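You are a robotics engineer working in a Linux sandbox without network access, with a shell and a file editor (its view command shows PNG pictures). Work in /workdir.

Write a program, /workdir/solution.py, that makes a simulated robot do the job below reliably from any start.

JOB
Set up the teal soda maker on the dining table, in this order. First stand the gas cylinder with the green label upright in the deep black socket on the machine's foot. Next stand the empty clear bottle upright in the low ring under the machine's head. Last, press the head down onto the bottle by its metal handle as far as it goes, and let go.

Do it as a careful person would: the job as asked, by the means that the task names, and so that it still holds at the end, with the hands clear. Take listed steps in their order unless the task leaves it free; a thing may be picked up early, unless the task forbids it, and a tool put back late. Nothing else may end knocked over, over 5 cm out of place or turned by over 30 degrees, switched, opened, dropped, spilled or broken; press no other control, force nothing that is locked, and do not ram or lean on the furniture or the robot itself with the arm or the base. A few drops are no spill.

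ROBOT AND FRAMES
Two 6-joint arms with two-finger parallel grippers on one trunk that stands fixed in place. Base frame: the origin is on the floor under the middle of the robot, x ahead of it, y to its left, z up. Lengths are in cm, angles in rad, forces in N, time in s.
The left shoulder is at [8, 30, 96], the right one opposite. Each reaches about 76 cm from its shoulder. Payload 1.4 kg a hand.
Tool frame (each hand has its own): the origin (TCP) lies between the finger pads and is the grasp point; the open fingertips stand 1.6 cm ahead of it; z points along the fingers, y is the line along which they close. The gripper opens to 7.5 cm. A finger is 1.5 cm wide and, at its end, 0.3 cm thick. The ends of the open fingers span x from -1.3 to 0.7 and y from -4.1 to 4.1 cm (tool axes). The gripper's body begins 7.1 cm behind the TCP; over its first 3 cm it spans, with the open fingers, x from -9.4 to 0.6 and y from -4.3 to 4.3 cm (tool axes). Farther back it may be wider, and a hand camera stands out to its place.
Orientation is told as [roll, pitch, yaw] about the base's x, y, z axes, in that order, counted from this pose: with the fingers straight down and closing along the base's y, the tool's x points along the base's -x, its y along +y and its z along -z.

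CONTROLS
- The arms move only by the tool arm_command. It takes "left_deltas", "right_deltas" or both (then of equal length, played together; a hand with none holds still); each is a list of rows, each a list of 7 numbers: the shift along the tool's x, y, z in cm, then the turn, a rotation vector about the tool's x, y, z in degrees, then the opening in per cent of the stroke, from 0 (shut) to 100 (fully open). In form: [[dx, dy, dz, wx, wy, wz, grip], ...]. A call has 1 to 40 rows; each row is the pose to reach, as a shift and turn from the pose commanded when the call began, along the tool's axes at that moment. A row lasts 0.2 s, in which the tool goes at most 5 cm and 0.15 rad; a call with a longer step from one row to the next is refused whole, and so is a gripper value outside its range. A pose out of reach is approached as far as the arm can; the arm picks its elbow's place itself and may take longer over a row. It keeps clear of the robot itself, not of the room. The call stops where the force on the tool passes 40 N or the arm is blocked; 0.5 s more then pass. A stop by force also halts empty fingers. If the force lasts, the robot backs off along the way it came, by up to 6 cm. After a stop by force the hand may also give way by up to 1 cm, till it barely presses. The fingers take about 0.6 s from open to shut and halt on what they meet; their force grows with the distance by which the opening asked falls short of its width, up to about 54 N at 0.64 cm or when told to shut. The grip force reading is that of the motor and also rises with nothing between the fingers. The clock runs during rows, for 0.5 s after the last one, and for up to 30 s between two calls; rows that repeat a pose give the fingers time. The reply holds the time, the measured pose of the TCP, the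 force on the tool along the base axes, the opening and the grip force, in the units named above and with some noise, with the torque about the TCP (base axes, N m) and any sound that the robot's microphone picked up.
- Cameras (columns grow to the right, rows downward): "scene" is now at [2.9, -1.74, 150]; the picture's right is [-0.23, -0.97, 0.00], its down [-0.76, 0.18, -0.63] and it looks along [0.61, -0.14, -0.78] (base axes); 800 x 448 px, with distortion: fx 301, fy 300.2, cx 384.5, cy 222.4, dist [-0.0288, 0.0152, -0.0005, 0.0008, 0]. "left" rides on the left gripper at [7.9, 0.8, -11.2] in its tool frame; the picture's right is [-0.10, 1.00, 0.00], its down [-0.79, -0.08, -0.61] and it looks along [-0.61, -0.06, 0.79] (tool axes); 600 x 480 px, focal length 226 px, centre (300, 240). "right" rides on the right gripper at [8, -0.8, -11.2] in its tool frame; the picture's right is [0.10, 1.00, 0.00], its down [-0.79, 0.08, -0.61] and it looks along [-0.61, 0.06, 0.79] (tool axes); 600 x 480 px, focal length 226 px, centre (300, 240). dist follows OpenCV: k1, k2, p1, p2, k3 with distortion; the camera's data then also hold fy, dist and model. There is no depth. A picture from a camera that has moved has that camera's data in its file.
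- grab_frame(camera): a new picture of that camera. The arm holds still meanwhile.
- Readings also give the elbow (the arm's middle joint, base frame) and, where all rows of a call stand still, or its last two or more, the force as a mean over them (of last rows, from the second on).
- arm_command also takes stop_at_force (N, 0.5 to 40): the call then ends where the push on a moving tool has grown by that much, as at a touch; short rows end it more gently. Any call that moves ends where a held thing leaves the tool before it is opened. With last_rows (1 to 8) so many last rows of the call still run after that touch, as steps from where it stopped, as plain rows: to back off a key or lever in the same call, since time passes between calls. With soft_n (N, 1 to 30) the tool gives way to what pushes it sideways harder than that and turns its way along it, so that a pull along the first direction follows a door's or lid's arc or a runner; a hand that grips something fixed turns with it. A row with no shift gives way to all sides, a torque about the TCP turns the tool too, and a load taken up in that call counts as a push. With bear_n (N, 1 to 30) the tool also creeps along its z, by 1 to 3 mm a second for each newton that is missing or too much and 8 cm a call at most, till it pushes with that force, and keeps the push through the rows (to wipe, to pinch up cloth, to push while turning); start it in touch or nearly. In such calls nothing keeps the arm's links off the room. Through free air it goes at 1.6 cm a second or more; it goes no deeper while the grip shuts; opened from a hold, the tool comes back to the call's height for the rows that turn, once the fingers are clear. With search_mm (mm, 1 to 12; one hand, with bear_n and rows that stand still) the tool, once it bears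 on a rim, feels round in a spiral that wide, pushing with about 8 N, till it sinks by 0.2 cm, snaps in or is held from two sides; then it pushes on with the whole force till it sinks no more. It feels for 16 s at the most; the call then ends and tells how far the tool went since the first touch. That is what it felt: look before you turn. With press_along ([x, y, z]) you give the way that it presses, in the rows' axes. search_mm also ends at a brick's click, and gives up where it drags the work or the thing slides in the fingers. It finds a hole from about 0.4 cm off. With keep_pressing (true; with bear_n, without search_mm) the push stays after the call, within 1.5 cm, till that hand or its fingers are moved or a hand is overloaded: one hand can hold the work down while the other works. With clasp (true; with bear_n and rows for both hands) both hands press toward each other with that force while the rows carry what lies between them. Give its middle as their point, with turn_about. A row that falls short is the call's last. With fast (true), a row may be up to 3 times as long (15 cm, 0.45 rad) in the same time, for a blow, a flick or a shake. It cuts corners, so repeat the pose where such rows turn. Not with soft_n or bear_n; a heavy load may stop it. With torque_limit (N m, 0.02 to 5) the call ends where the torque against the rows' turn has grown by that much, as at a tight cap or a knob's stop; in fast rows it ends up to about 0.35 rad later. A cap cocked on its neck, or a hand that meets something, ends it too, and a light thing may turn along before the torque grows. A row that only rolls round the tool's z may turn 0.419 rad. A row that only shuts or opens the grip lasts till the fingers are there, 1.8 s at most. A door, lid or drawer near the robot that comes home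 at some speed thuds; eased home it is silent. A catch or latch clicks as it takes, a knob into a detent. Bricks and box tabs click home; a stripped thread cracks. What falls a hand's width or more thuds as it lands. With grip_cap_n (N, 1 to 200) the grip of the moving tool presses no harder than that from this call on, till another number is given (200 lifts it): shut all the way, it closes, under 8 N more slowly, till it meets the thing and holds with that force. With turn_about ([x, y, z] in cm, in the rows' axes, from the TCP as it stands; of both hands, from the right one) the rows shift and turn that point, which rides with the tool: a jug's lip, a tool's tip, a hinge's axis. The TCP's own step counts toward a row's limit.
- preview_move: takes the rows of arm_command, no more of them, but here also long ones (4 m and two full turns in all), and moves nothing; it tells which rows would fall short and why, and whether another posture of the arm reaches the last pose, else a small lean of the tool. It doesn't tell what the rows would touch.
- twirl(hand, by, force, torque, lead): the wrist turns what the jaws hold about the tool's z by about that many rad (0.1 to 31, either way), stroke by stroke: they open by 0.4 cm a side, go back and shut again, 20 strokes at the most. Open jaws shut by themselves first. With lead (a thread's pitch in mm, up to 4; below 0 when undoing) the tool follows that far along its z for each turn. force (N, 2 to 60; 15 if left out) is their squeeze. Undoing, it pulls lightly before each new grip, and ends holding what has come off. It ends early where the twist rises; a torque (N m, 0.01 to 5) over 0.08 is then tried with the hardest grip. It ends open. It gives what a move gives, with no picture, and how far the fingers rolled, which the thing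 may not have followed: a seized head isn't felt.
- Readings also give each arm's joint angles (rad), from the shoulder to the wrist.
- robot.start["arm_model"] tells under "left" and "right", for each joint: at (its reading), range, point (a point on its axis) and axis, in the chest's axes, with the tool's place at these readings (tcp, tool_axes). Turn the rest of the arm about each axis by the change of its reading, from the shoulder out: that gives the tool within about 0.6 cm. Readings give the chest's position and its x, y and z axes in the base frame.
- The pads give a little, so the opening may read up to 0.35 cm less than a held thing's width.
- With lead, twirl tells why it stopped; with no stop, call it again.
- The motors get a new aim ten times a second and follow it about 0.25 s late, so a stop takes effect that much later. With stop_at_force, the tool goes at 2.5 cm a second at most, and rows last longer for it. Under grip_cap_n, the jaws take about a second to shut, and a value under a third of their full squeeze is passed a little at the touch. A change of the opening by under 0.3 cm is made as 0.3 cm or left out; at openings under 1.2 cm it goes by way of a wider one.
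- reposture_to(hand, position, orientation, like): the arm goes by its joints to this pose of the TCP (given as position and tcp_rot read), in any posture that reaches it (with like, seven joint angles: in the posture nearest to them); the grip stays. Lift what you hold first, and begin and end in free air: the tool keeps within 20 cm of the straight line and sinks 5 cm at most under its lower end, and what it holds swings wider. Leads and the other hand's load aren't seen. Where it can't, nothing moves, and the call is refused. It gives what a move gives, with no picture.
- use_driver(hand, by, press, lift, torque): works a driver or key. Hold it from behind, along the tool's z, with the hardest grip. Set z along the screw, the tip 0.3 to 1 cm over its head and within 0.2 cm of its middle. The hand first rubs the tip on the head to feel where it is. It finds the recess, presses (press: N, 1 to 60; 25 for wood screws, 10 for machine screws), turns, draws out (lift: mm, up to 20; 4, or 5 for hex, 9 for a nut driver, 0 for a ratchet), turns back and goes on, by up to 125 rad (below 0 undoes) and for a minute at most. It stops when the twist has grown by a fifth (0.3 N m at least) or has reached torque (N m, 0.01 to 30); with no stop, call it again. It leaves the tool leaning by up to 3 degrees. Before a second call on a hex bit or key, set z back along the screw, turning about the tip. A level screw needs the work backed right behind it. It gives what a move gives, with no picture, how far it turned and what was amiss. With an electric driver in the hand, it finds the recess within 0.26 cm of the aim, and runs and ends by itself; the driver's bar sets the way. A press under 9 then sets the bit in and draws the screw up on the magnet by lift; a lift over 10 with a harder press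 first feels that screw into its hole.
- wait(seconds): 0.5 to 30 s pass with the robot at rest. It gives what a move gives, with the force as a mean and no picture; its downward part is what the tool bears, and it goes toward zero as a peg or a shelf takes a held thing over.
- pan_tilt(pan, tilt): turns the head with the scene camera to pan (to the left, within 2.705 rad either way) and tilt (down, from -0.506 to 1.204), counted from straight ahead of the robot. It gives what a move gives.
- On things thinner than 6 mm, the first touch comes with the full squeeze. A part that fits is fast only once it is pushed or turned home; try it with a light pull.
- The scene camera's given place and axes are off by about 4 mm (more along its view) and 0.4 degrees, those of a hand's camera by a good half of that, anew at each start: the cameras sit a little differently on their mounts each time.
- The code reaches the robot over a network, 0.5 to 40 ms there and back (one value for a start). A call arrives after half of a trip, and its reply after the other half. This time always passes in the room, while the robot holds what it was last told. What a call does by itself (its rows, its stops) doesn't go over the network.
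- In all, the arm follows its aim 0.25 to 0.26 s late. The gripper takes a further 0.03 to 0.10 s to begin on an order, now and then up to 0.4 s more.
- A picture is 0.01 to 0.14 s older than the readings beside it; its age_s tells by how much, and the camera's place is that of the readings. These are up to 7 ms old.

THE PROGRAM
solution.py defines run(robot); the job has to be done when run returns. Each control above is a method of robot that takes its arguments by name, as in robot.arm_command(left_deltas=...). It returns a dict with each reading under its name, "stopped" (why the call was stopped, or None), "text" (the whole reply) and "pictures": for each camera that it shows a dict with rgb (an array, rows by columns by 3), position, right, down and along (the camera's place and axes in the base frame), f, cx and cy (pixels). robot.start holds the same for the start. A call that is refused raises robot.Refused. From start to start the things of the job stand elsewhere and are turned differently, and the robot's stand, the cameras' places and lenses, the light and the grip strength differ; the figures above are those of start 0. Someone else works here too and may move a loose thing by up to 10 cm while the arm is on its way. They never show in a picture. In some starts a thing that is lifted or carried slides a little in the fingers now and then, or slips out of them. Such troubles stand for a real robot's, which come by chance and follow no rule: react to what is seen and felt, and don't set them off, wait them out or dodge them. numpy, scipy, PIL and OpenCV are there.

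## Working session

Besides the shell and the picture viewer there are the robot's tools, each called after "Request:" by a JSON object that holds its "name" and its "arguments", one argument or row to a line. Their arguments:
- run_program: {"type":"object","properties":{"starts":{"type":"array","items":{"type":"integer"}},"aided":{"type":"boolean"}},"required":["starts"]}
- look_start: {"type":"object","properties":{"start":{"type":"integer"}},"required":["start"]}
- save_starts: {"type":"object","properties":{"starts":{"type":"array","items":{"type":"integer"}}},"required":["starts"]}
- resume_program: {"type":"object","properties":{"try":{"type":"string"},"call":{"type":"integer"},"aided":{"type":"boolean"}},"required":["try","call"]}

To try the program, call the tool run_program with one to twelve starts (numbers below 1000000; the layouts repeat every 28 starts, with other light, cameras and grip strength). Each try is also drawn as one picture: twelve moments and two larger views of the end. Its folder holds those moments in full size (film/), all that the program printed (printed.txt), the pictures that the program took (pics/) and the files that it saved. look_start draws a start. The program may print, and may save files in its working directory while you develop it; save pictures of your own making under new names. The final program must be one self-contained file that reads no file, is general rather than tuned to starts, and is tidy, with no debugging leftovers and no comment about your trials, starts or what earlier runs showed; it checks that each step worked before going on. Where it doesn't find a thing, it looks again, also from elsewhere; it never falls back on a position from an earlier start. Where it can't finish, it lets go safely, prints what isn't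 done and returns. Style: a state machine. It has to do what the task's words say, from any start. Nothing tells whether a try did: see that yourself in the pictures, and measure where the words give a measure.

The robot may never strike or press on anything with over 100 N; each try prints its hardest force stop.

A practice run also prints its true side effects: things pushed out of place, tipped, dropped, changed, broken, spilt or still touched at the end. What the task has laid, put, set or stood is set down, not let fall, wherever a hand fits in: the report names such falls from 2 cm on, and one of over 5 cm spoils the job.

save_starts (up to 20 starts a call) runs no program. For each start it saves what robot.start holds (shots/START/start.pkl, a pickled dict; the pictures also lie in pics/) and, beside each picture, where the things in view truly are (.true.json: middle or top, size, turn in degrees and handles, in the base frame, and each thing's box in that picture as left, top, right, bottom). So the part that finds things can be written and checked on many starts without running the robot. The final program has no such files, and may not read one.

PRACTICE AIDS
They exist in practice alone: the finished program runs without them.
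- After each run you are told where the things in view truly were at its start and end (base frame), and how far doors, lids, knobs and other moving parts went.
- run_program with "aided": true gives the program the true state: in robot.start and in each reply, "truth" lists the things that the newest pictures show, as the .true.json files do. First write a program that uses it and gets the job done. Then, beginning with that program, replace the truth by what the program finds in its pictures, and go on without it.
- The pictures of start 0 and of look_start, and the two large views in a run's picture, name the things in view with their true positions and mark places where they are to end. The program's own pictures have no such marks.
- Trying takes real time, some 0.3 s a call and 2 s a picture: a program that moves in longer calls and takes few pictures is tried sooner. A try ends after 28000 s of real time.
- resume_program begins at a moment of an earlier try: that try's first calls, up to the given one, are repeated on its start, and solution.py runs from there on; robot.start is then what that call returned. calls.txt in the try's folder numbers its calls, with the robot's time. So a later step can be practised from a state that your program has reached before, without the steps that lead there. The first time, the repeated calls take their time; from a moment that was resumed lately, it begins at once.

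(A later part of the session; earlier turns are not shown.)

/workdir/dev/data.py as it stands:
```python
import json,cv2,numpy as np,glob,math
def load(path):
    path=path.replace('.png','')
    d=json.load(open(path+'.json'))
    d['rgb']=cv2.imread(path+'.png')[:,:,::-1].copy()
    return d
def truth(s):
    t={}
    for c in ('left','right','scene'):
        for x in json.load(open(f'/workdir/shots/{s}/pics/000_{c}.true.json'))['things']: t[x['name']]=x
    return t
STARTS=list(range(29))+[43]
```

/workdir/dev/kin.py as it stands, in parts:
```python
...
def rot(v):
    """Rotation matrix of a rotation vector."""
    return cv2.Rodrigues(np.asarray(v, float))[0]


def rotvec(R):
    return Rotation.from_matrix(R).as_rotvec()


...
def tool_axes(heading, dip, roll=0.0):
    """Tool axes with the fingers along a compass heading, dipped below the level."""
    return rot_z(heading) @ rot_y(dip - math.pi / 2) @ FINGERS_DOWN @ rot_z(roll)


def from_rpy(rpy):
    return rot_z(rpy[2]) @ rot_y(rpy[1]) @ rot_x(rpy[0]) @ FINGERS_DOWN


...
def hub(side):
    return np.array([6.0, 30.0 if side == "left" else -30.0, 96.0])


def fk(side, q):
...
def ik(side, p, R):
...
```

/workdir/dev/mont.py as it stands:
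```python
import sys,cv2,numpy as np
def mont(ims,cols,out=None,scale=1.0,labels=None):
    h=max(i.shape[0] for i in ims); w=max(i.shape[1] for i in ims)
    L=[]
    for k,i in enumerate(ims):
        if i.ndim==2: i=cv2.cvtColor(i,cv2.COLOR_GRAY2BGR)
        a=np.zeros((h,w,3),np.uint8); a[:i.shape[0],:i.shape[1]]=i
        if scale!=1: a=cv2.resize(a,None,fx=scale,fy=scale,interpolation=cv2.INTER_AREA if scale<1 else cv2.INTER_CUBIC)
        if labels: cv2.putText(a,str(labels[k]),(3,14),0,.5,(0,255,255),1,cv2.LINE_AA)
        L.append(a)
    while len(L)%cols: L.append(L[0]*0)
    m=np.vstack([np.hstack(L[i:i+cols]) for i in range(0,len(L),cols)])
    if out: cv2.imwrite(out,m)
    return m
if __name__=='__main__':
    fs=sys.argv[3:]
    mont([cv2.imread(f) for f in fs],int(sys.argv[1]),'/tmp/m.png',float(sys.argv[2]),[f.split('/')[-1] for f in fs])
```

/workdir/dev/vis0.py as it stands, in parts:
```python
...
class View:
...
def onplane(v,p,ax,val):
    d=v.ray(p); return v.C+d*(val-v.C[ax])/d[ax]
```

View /workdir/runs/006_start0/film.png

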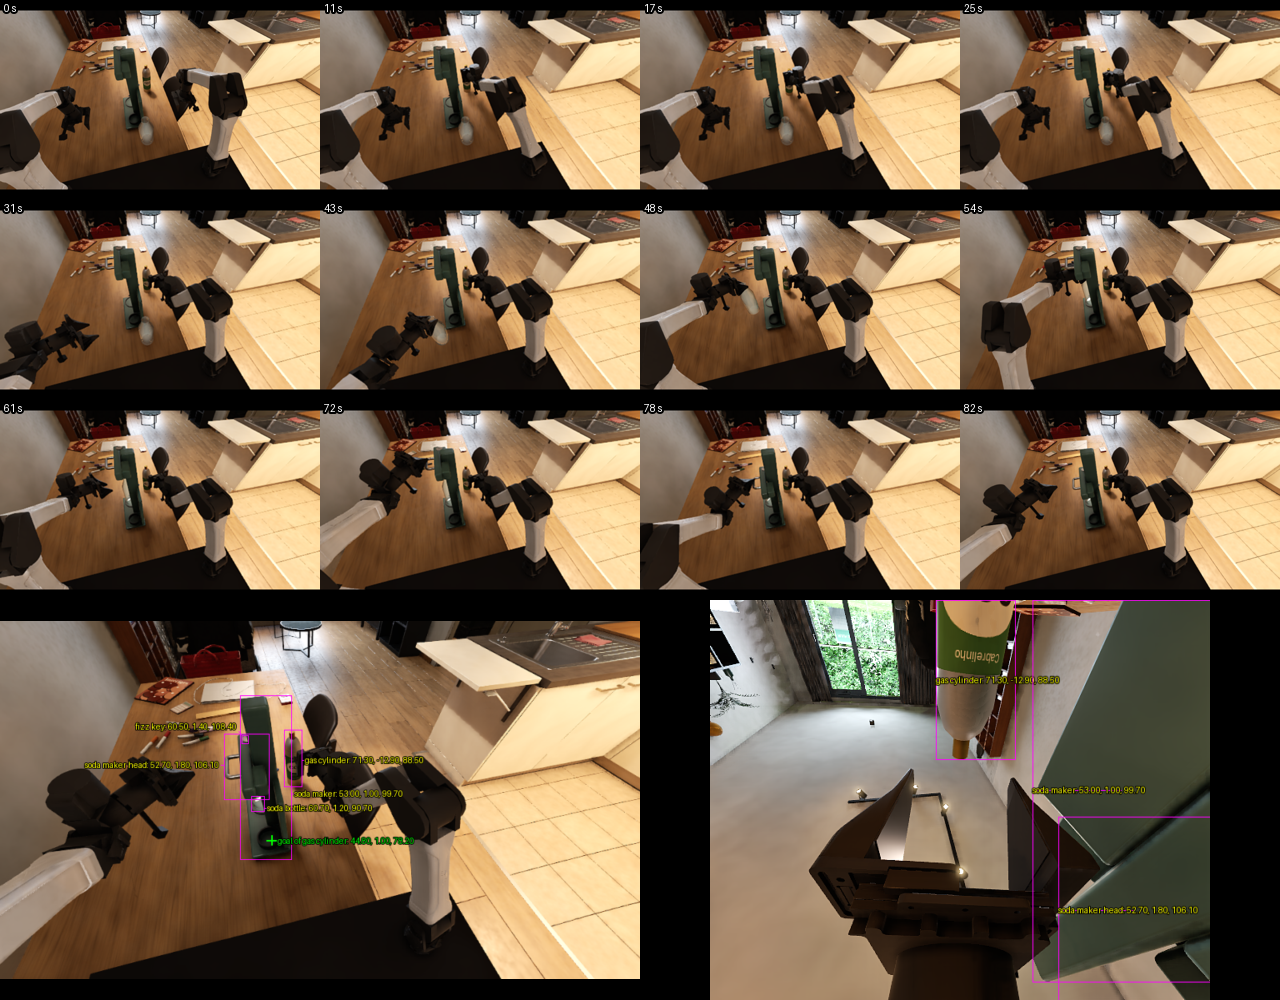

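```bash
cd /workdir/dev && cat > an3.py <<'EOF'
from kin import *
import pickle
np.set_printoptions(precision=2,suppress=True,linewidth=200)
log=pickle.load(open('/workdir/runs/006_start0/log.pkl','rb'))
def jac(s,q):
    p,R,_=fk(s,q); J=np.zeros((6,6))
    for i in range(6):
        a,B,_=fk(s,q+1e-5*np.eye(6)[i]); J[:3,i]=(a-p)*1e3; J[3:,i]=rotvec(B@R.T)*1e5
    return J
T=[];D=[]
for i,(s,tag,c,x) in enumerate(log):
    R=from_rpy(x[s+'_tcp_rot']); q=ik(s,np.array(x[s+'_position']),R); qc=ik(s,*c); J=jac(s,q)
    t=J.T@np.r_[x[s+'_contact_force'],x[s+'_wrist_torque']]; T.append(t); D.append(q-qc)
    if i in(5,7,9,11,13,15,16,17,18,20,23,34,38,40,54,58): print(i,tag,'dip %.1f'%np.degrees(-np.arcsin(R[2,2])),'tau',t,'dq',np.degrees(q-qc),'Jz',J[2],x[s+'_wrist_torque'])
T=np.array(T);D=np.array(D)
for j in range(6):
    A=np.c_[D[:,j],np.ones(len(D))]; k=np.linalg.lstsq(A,T[:,j],rcond=None)[0]; print(j,k,(A@k-T[:,j]).std())
EOF
python3 an3.py; cd ..; python3 dev/mont.py 3 1 runs/006_start0/pics/0{09,24}_right.png runs/006_start0/pics/0{41,55,63,77}_left.png
```

```text
5 shut dip 15.4 tau [-0.54 -1.02 -0.81 -0.51 -0.18 -0.02] dq [-0.01 -0.51 -0.04 -0.23 -0.45  0.12] Jz [ 0.   -0.66 -0.45 -0.22 -0.   -0.  ] [0.05, -0.21, -0.07]
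7 up dip 15.9 tau [-0.38  2.09  1.09  0.41 -0.11  0.04] dq [-0.    1.37  0.58 -2.28 -0.47  0.09] Jz [ 0.   -0.66 -0.45 -0.22 -0.   -0.  ] [0.1, -0.2, -0.04]
9 up dip 18.9 tau [-0.14  3.13  1.73  0.68 -0.09  0.02] dq [ 0.01  2.2   0.87 -0.35 -0.48  0.01] Jz [ 0.   -0.66 -0.45 -0.21 -0.   -0.  ] [0.04, -0.19, -0.08]
11 up dip 22.0 tau [-0.07  3.84  2.45  0.98 -0.06 -0.01] dq [-0.03  2.76  1.65  1.41 -0.28 -0.15] Jz [ 0.   -0.65 -0.45 -0.21 -0.   -0.  ] [0.03, -0.25, -0.05]
13  it dip 18.7 tau [-0.04  3.48  1.39  0.85 -0.06 -0.08] dq [ 0.06  3.52  1.44  8.4  -0.59 -0.06] Jz [ 0.   -0.62 -0.44 -0.21 -0.   -0.  ] [-0.18, 0.32, -0.03]
15  it dip 18.0 tau [-0.21  4.91  5.37  2.71 -0.07 -0.02] dq [ 0.01  3.34  3.29 12.5  -0.24 -0.03] Jz [ 0.   -0.62 -0.44 -0.21  0.   -0.  ] [-0.06, 0.13, -0.01]
16  it dip 15.8 tau [-0.19  3.87  4.27  2.2  -0.06 -0.02] dq [ 0.    3.34  3.49 12.67  0.02  0.07] Jz [ 0.   -0.63 -0.44 -0.22  0.   -0.  ] [-0.08, 0.22, -0.01]
17 down dip 14.8 tau [-0.21  4.24  2.8   1.47 -0.07  0.01] dq [ 0.01  3.06  2.72 12.74  0.03  0.08] Jz [ 0.   -0.63 -0.44 -0.22  0.   -0.  ] [-0.02, 0.13, -0.02]
18 down dip 14.6 tau [-0.23  4.5   3.24  1.69 -0.05 -0.01] dq [-0.05  3.32  2.11 12.91  0.09  0.06] Jz [ 0.   -0.63 -0.44 -0.22  0.   -0.  ] [-0.04, 0.14, 0.01]
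20 down dip 13.1 tau [ 0.02  3.87  2.59  1.43  0.01 -0.02] dq [ 0.    2.67  2.14 12.03  0.01  0.08] Jz [ 0.   -0.63 -0.44 -0.22  0.   -0.  ] [-0.07, 0.18, 0.02]
23 down dip 9.6 tau [-0.74  1.68  1.76  1.04 -0.19  0.01] dq [ 0.04  1.74  1.49 10.12 -0.02  0.07] Jz [ 0.   -0.64 -0.44 -0.23  0.   -0.  ] [-0.06, 0.42, -0.01]
34  it dip 11.7 tau [-1.25  0.83  1.88  0.86 -0.57 -0.2 ] dq [-0.23 -0.35  0.82  0.72  0.6   0.04] Jz [ 0.   -0.49 -0.41 -0.18 -0.03 -0.  ] [-0.03, -0.04, 0.08]
38  it dip 11.8 tau [-0.49  1.67  2.71  1.43 -0.71 -0.2 ] dq [ 0.19 -0.3   0.84  0.38 -0.23 -0.05] Jz [ 0.   -0.59 -0.42 -0.18 -0.03 -0.  ] [-0.03, -0.05, -0.03]
40  it dip 11.8 tau [ 0.83 -0.22 -0.87 -0.49  0.44  0.13] dq [ 0.16  0.28 -0.37  1.49  0.05  0.09] Jz [ 0.   -0.6  -0.43 -0.18 -0.03 -0.  ] [0.05, 0.05, -0.05]
54 press dip -9.4 tau [ 0.39 -3.31 -3.63 -1.7   0.36  0.1 ] dq [-0.   -2.75 -2.75 -8.03  0.74  0.33] Jz [ 0.   -0.5  -0.47 -0.22  0.01  0.  ] [-0.01, -0.03, 0.03]
58 press dip -9.5 tau [ 0.28 -5.08 -2.78 -1.88 -0.15 -0.01] dq [ 0.05 -3.78 -1.64 -8.32 -0.5   0.14] Jz [ 0.   -0.5  -0.44 -0.22  0.02  0.  ] [0.01, -0.05, 0.08]
0 [16.25 -0.09] 0.43570967654926207
1 [71.23  0.1 ] 0.699638313172885
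2 [79.76 -0.05] 0.6375622598662369
3 [ 8.59 -0.01] 0.616230246268163
4 [ 7.7  -0.04] 0.24999175271509133
5 [ 7.85 -0.02] 0.06956022888466637
```

View /tmp/m.png

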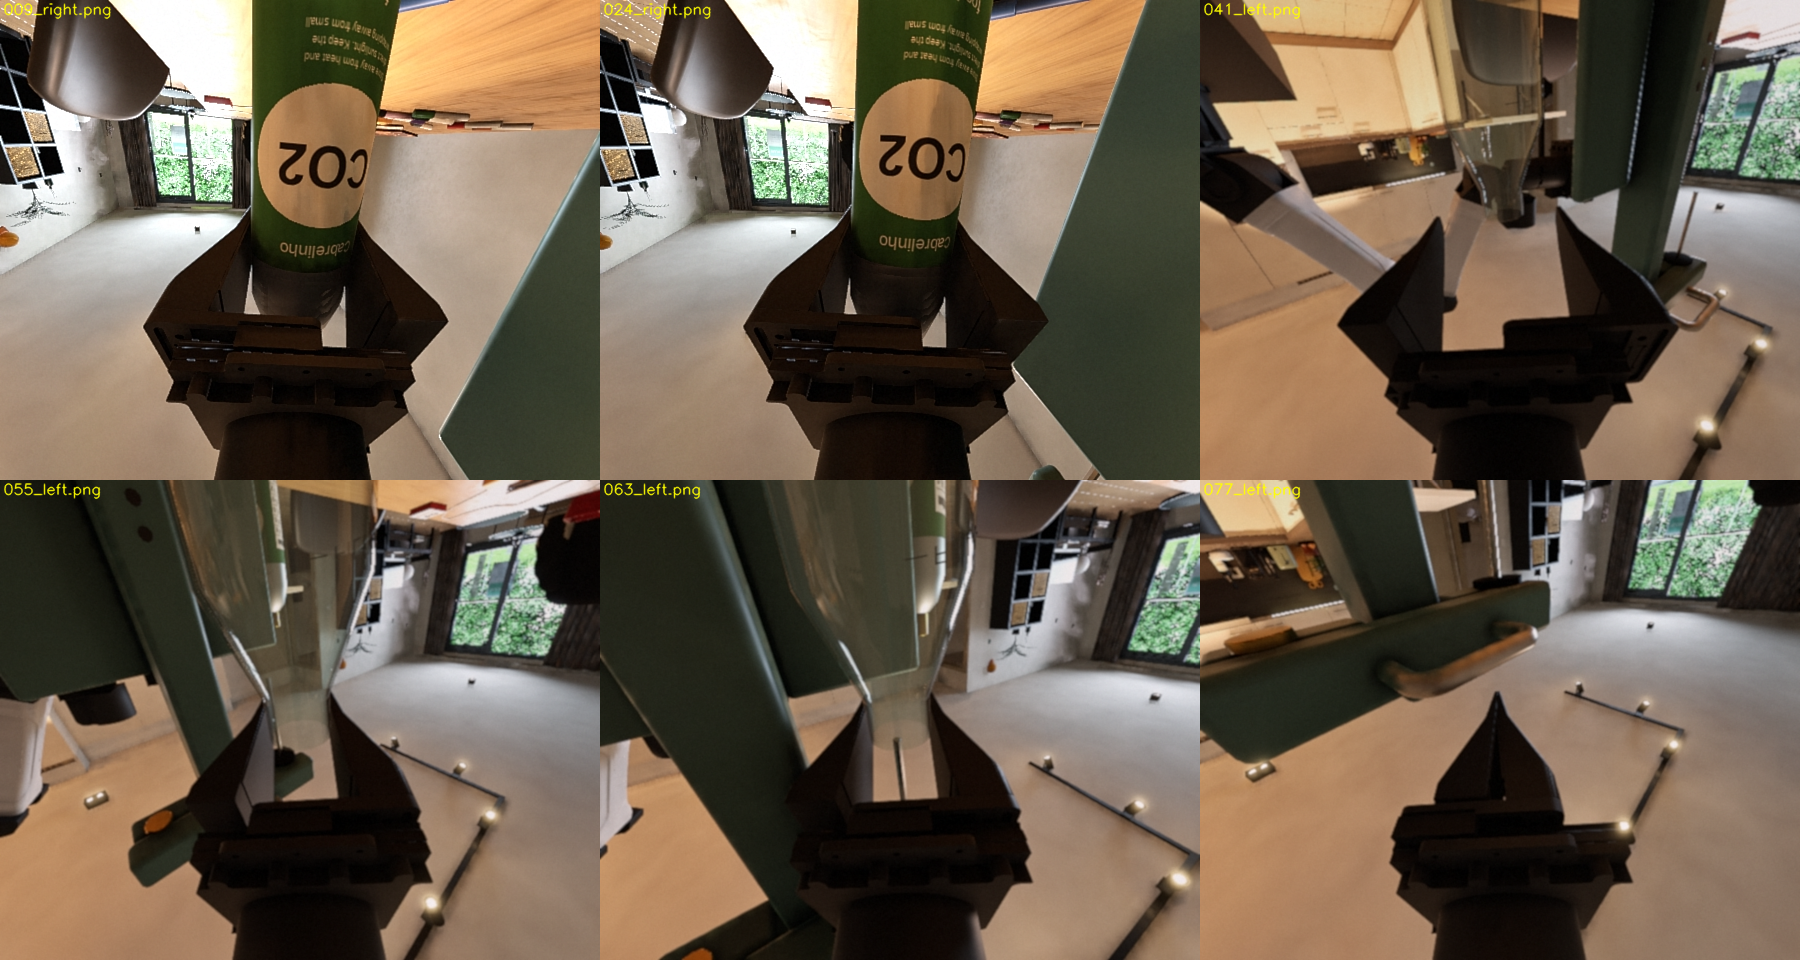

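```bash
cd /workdir/dev
cat > an4.py <<'EOF'
from ba import *
p,V=pickle.load(open('ba.pkl','rb'))
O=np.array([53,1,76.])
def grav(sd,q):
    def h(q):
        a,R,P=fk(sd,q); return 1.4*(P[0,2]+P[1,2])/2+1.0*(P[1,2]+P[2,2])/2+.5*P[2,2]+.4*P[3,2]+.9*(a+R@[-3,0,-9])[2]
    return np.array([-(h(q+1e-4*e)-h(q))*1e4*.098 for e in np.eye(6)])
B={'dq':(6,.05),'tool':(3,1.),'trot':(3,.03),'gain':(6,.02),'base':(3,1.),'brot':(3,.02),'flex':(6,np.array([.005]*3+[.03]*3))}
for sd in ('left','right'):
 for use in (['dq'],['dq','tool'],['dq','trot'],['dq','gain'],['dq','base'],['dq','brot'],['dq','flex'],['dq','gain','flex'],['dq','tool','trot'],['dq','base','brot'],['tool','trot','base','brot'],list(B)):
  out=[];X=[]
  for st in (28,56,84):
    W=[v for v in V if v.side==sd and v.st==st]
    for v in W:
        pr=np.array(v.x[sd+'_position']); Rr=from_rpy(v.x[sd+'_tcp_rot']); v.q=ik(sd,pr,Rr); v.m=(Rr.T@(v.C0+O-pr),Rr.T@v.R0); v.g=grav(sd,v.q)
    def unp(x):
        d={k:np.zeros(B[k][0]) for k in B}; o=6
        for k in use: d[k]=x[o:o+B[k][0]]*B[k][1]; o+=B[k][0]
        return d
    def res(x):
        r=[];d=unp(x)
        for v in W:
            a,R,_=fk(sd,v.q+d['dq']+d['gain']*(v.q-[0,.3,1.6,0,0,0])+d['flex']*v.g); Z=rot(d['brot']); a=hub(sd)+Z@(a-hub(sd))+d['base']; R=Z@R; a=a+R@d['tool']; R=R@rot(d['trot'])
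            C=a+R@(v.m[0]+x[:3]*.15); Rc=R@rot(x[3:6]*.0025)@v.m[1]
            r.append(np.r_[(C+Rc[:,2]*25)-(v.C+O+v.R[:,2]*25),np.degrees(rotvec(Rc@v.R.T))*.5])
        return np.r_[np.ravel(r),x*.15]
    n=6+sum(B[k][0] for k in use); s=least_squares(res,np.zeros(n))
    r=res(s.x)[:-n].reshape(-1,6); out.append(np.r_[r[:,:3].std(),2*r[:,3:].std(),2*s.cost/.15**2]); X.append(s.x)
  d=unp(np.mean(X,0)); print(sd,np.mean(out,0),*[f"{k}{d[k]*(1 if k in('tool','base') else 57.3)}" for k in use])
EOF
python3 an4.py | sed 's/  */ /g'
```

```text
left [ 0.25 0.31 208.75] dq[-0.72 -0.7 0.52 -2.61 1.25 0.1 ]
left [ 0.24 0.31 146.05] dq[-0.76 -0.38 0.07 -2.55 1.24 0.16] tool[ 0.44 -0.86 -0.8 ]
left [ 0.24 0.29 191.87] dq[-0.75 -0.56 0.21 -2.2 1.36 -3.12] trot[-0.21 -0.49 3.39]
left [ 0.17 0.31 130.63] dq[-0.43 -1.5 1.32 -2.45 1.34 0.26] gain[ 0.91 0.98 0.07 -0.26 0.53 -0.06]
left [ 0.15 0.3 90.93] dq[-0.23 0.25 -0.79 -2.28 0.84 0.42] base[-1.42 -0.15 -0.14]
left [ 0.24 0.3 202.71] dq[-0.65 -0.12 0.65 -2.86 1.25 -0.14] brot[ 0.1 -0.68 -0.1 ]
left [ 0.19 0.32 144.35] dq[-0.4 -2.43 2.77 -2.77 0.66 0.39] flex[-0. 0.11 -0.21 0.27 0.58 0.19]
left [ 0.17 0.3 124.77] dq[-0.4 -1.98 2.2 -2.35 1.21 0.3 ] gain[ 0.86 0.53 0.07 -0.3 0.91 -0. ] flex[-0. 0.05 -0.13 -0. 1.32 0.09]
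left [ 0.23 0.3 139.61] dq[-0.84 -0.29 -0.1 -2.26 1.34 0.05] tool[ 0.4 -0.8 -0.83] trot[-0.21 -0.44 0.2 ]
left [ 0.15 0.29 86.43] dq[-0.26 0.67 -0.65 -2.53 0.81 0.16] base[-1.4 -0.07 -0.12] brot[ 0.16 -0.49 -0.04]
left [ 0.39 0.65 456.5 ] tool[-0.17 0.35 -0.41] trot[-1.09 -0.97 1.24] base[-0.61 -0.4 -0.43] brot[ 0.28 -1.07 -0.13]
left [ 0.13 0.23 57.55] dq[-0.27 -0.67 -0.89 -1.47 0.76 0.32] tool[ 0.13 -0.19 -0.3 ] trot[-0.24 0.03 0.16] gain[ 0.13 -0.2 0.17 -0.51 0.6 -0.2 ] base[-0.99 -0.12 -0.18] brot[ 0. -0.34 -0.04] flex[ 0. 0.09 0.08 -0.59 1.29 0.32]
right [ 0.11 0.24 37.43] dq[ 0.08 -0.19 0.05 -0.16 -0.92 1.83]
right [ 0.1 0.23 25.23] dq[ 0.35 0.08 0.21 -0.73 -1.04 2.05] tool[ 0.13 0.08 -0.61]
right [ 0.11 0.23 30.53] dq[ 0.1 -0.25 -0.04 0.03 -1.21 1.91] trot[-0.38 -0.38 -0.1 ]
right [ 0.09 0.21 23.75] dq[-0.16 -0.49 0.22 0.04 -0.63 1.96] gain[ 0.13 0.61 0.03 0.36 -0.03 0.56]
right [ 0.09 0.23 23.64] dq[ 0.41 0.3 -0.3 -0.48 -0.95 2.11] base[-0.46 -0.43 0.09]
right [ 0.09 0.24 31.4 ] dq[ 0.18 -0.39 -0.12 0.14 -1.28 1.52] brot[0.59 0.2 0.03]
right [ 0.09 0.23 27.01] dq[-0.12 -1.05 0.79 0.2 -0.53 1.6 ] flex[ 0. 0.06 -0.09 -0.02 0.66 -0.91]
right [ 0.09 0.19 21.31] dq[-0.22 -0.77 0.56 0.57 -0.4 1.92] gain[-0.06 0.25 -0.08 0.13 0.26 0.61] flex[ 0. 0.03 -0.05 -0.35 1.22 -0.11]
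right [ 0.09 0.22 20.16] dq[ 0.37 0.05 0.05 -0.45 -1.29 1.49] tool[ 0.13 0.14 -0.57] trot[-0.24 -0.39 0.51]
right [ 0.08 0.23 22.18] dq[ 0.38 0.39 -0.39 -0.28 -1.16 1.92] base[-0.43 -0.35 0.06] brot[ 0.3 -0.13 0.06]
right [ 0.14 0.34 48.95] tool[0.22 0.15 0.17] trot[ 0.21 -0.04 1.57] base[-0.28 -0.4 0.36] brot[-0.3 0.06 -0.19]
right [ 0.06 0.17 11.85] dq[ 0.05 -0.36 0.18 0.49 -0.89 1.27] tool[0.28 0.04 0.07] trot[-0.3 -0.15 0.45] gain[ 0.08 0.09 -0.15 -0.2 0.02 0.22] base[-0.17 -0.11 0.13] brot[ 0.31 -0.29 0.01] flex[ 0. 0.03 -0.04 0.03 1.01 -0.19]
```

```bash
cd /workdir/dev
cat > p1_geometry.py <<'EOF'
"""Sets up the soda maker: gas cylinder into its socket, bottle into its ring, head down.

The outlines of the machine, the cylinder and the bottle are fitted to the pictures. One
Kalman filter holds their poses together with the errors of the arms and cameras. A state
machine (Job) chooses the next step from what is seen and checks each step afterwards.
Lengths are in cm, angles in rad, forces in N.
"""
import itertools
import math

import cv2
import numpy as np
from scipy.spatial.transform import Rotation

DEG = math.pi / 180
UP = np.array([0.0, 0.0, 1.0])
SIDES = ("left", "right")


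class Setback(Exception):
    """A step did not work as planned."""


# ------------------------------------------------------------------ geometry

FINGERS_DOWN = np.diag([-1.0, 1.0, -1.0])
FINGERS_AHEAD = np.array([[0.0, 0.0, 1.0], [0.0, 1.0, 0.0], [-1.0, 0.0, 0.0]])


def norm(v):
    return np.linalg.norm(v, axis=-1)


def unit(v):
    return v / (norm(v)[..., None] + 1e-12)


def dot(a, b):
    return (a * b).sum(-1)


def wrap(angle):
    return (angle + math.pi) % (2 * math.pi) - math.pi


def compass(heading):
    """Level unit vector(s) along a heading."""
    return np.stack([np.cos(heading), np.sin(heading), np.zeros_like(heading)], -1)


def rot(vector):
    return cv2.Rodrigues(np.array(vector, float))[0]


def frame(origin=(0, 0, 0), axes=np.eye(3)):
    T = np.eye(4)
    T[:3, :3], T[:3, 3] = axes, origin
    return T


def inverse(T):
    return frame(-T[:3, :3].T @ T[:3, 3], T[:3, :3].T)


def apply(T, points):
    return np.asarray(points) @ T[:3, :3].T + T[:3, 3]


def from_twist(twist):
    """Frame of a shift and a rotation vector."""
    return frame(twist[:3], rot(twist[3:]))


def to_twist(T):
    return np.r_[T[:3, 3], Rotation.from_matrix(T[:3, :3]).as_rotvec()]


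def pose_axes(poses):
    """Tool axes of hand poses. A pose is (x, y, z, heading, roll, dip of the fingers)."""
    return Rotation.from_euler("ZXY", poses[..., 3:]).as_matrix() @ FINGERS_AHEAD


def from_pose(pose):
    return frame(pose[:3], pose_axes(pose))


def to_pose(T):
    return np.r_[T[:3, 3], Rotation.from_matrix(T[:3, :3] @ FINGERS_AHEAD.T).as_euler("ZXY")]


def shifted(pose, shift):
    return np.r_[pose[:3] + shift, pose[3:]]


def backed(pose, distance):
    """The pose drawn back level, against its heading."""
    return shifted(pose, -distance * compass(pose[3]))


def pose_gap(a, b):
    """Distance between poses, with turns counted as travel of the wrist."""
    return norm((a - b) * [1, 1, 1, 20, 20, 20])


def box_distance(points, low, high):
    d = np.maximum(low - points, points - high)
    return norm(np.maximum(d, 0)) + np.minimum(d.max(-1), 0)


# ---------------------------------------------------------------- kinematics

HUB = {"left": np.array([6.0, 30.0, 96.0]), "right": np.array([6.0, -30.0, 96.0])}
SHOULDER_OUT, UPPER_ARM, WRIST_LINK = 2.0, 26.4, 7.4
FOREARM, STRAIGHT_ELBOW = math.hypot(24.5, 6.0), math.atan2(6.0, 24.5)
WRIST_TO_TCP = np.array([4.4, 0.0, 16.63])
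JOINT_LOW = np.array([-2.58, -1.535, 0.035, -1.535, -1.535, -2.059])
JOINT_HIGH = np.array([2.58, 2.059, 3.054, 1.535, 1.535, 2.059])
JOINT_STIFFNESS = np.array([8000.0, 8000.0, 8000.0, 900.0, 900.0, 900.0])


def arm_points(side, q):
    """Shoulder, elbow and the two wrist joints, for one set of joint angles or many."""
    out = compass(q[..., 0])
    points = [HUB[side] + SHOULDER_OUT * out]
    for length, lean in ((UPPER_ARM, q[..., 1]),
                         (FOREARM, q[..., 1] + q[..., 2] - STRAIGHT_ELBOW),
                         (WRIST_LINK, q[..., 1] + q[..., 2] + q[..., 3])):
        points.append(points[-1] + length * (np.sin(lean)[..., None] * out
                                             + np.cos(lean)[..., None] * UP))
    return np.stack(points, -2)


def forward(side, q):
    axes = (rot([0, 0, q[0]]) @ rot([0, q[1] + q[2] + q[3] - math.pi / 2, 0])
            @ rot([0, 0, q[4]]) @ rot([q[5], 0, 0]) @ FINGERS_AHEAD)
    return frame(arm_points(side, q)[3] + axes @ WRIST_TO_TCP, axes)


def joints_for(side, position, axes):
    """Joint angles for tool poses, and the reach left over (below 0: out of reach)."""
    wrist = position - axes @ WRIST_TO_TCP - HUB[side]
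    yaw = np.arctan2(wrist[..., 1], wrist[..., 0])
    out, across = compass(yaw), compass(yaw + math.pi / 2)
    pitch = np.arctan2(-axes[..., 2, 2], dot(out, axes[..., 2]))
    swing = np.arcsin(np.clip(dot(across, axes[..., 2]), -1, 1))
    roll = np.arctan2(dot(across, axes[..., 0]), dot(across, axes[..., 1]))
    r = dot(wrist, out) - SHOULDER_OUT - WRIST_LINK * np.cos(pitch)
    z = wrist[..., 2] + WRIST_LINK * np.sin(pitch)
    span = np.hypot(r, z)
    bend = np.arccos(np.clip((span ** 2 - UPPER_ARM ** 2 - FOREARM ** 2)
                             / (2 * UPPER_ARM * FOREARM), -1, 1))
    shoulder = np.arctan2(r, z) - np.arctan2(FOREARM * np.sin(bend),
                                             UPPER_ARM + FOREARM * np.cos(bend))
    elbow = bend + STRAIGHT_ELBOW
    q = np.stack([yaw, shoulder, elbow, pitch + math.pi / 2 - shoulder - elbow, swing, roll], -1)
    return q, UPPER_ARM + FOREARM - span


def sag(side, q):
    """How far each joint gives under one newton of weight at the TCP."""
    step = 1e-4
    height = forward(side, q)[2, 3]
    levers = np.array([height - forward(side, q + step * e)[2, 3] for e in np.eye(6)]) / step
    return levers / JOINT_STIFFNESS


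def read_tool(reply, side):
    axes = Rotation.from_euler("xyz", reply[side + "_tcp_rot"]).as_matrix() @ FINGERS_DOWN
    return frame(reply[side + "_position"], axes)


EOF
python3 - <<'EOF'
import kin, numpy as np
from p1_geometry import *
np.set_printoptions(precision=3,suppress=True)
q=np.array([.4,.7,1.2,-.4,.6,-.8]); T=forward('left',q); p,R,_=kin.fk('left',q); print(abs(T-frame(p,R)).max(), joints_for('left',p,R))
print(abs(pose_axes(np.array([0,0,0,.3,0,.5]))-kin.tool_axes(.3,.5)).max())
from vis0 import View,onplane,tri
from data import *
from ba import *
v=View(load('/workdir/shots/3/pics/000_scene'))
for z in (86,89.3): print(onplane(v,(1395-800,822-448),2,z),onplane(v,(1345-800,729-448),2,z),onplane(v,(975-800,838-448),2,z))
print('table',onplane(v,(1256-800,742-448),2,76)-[58,1,0])
v=View(load('/workdir/shots/2/pics/000_scene')); print(onplane(v,(137,748-448),2,76)-[58,6,0],onplane(v,(521,862-448),2,76)-[58,6,0],'chair',onplane(v,(585,690-448),2,85.3)-[58,6,0])
# gripper corners from both hand cameras (same gripper, cameras 1.9 cm apart) in the tool frame
import pickle
d=pickle.load(open('/workdir/shots/0/start.pkl','rb')); W=[]
for s in ('left','right'):
    v=View(d['pictures'][s]); T=inverse(read_tool(d,s)); v.C=apply(T,v.C); v.R=T[:3,:3]@v.R; W.append(v)
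L=W[0]
for n,p,ax,val in (('tip',(239,216),1,-3.75),('tip2',(359,207),1,3.75),('inner low',(196,303),1,-3.75),('inner up',(243,345),1,-3.75),('inner mid',(243,300),1,-3.75),('outer',(138,325),0,.6),('outer2',(478,327),0,.6),('bend',(160,292),0,.6),('bend2',(445,270),0,.6),('rack',(305,320),2,-7.1),('body',(195,355),2,-7.6),('body2',(432,400),2,-9),('motor',(238,430),2,-10.5)):
    print(n,onplane(L,p,ax,val))
p,V=pickle.load(open('ba.pkl','rb'))
im=cv2.imread('/workdir/runs/006_start0/pics/056_scene.png')[60:300,60:380]; im2=cv2.imread('/workdir/runs/006_start0/pics/092_scene.png')[60:300,60:380]; im3=cv2.imread('/workdir/runs/004_start0/pics/039_scene.png')[130:370,160:560]
mont([(255*(i/255.)**.55).astype(np.uint8) for i in (im,im3)],2,'/tmp/m.png',2.2)
EOF
```

```text
1.1102230246251565e-16 (array([ 0.4,  0.7,  1.2, -0.4,  0.6, -0.8]), np.float64(5.828516672901017))
2.220446049250313e-16
[ -8.   -42.54  86.  ] [ 11.44 -44.85  86.  ] [16.28 35.04 86.  ]
[ -7.48 -40.44  89.3 ] [ 10.94 -42.62  89.3 ] [15.53 33.08 89.3 ]
table [-40.27 -28.59  76.  ]
[-38.01  66.21  76.  ] [-39.   -28.87  76.  ] chair [  2.54 -42.25  85.3 ]
tip [ 0.49 -3.75  1.51]
tip2 [1.18 3.75 0.21]
inner low [ 1.01 -3.75 -5.75]
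inner up [-5.17 -3.75 -4.23]
inner mid [-3.52 -3.75 -2.16]
outer [ 0.6  -6.02 -6.3 ]
outer2 [ 0.6   6.14 -7.09]
bend [ 0.6  -5.95 -4.7 ]
bend2 [ 0.6   6.37 -4.51]
rack [ 1.55  0.52 -7.1 ]
body [ 0.66 -3.23 -7.6 ]
body2 [ 0.39  3.86 -9.  ]
motor [  4.76  -0.04 -10.5 ]
```

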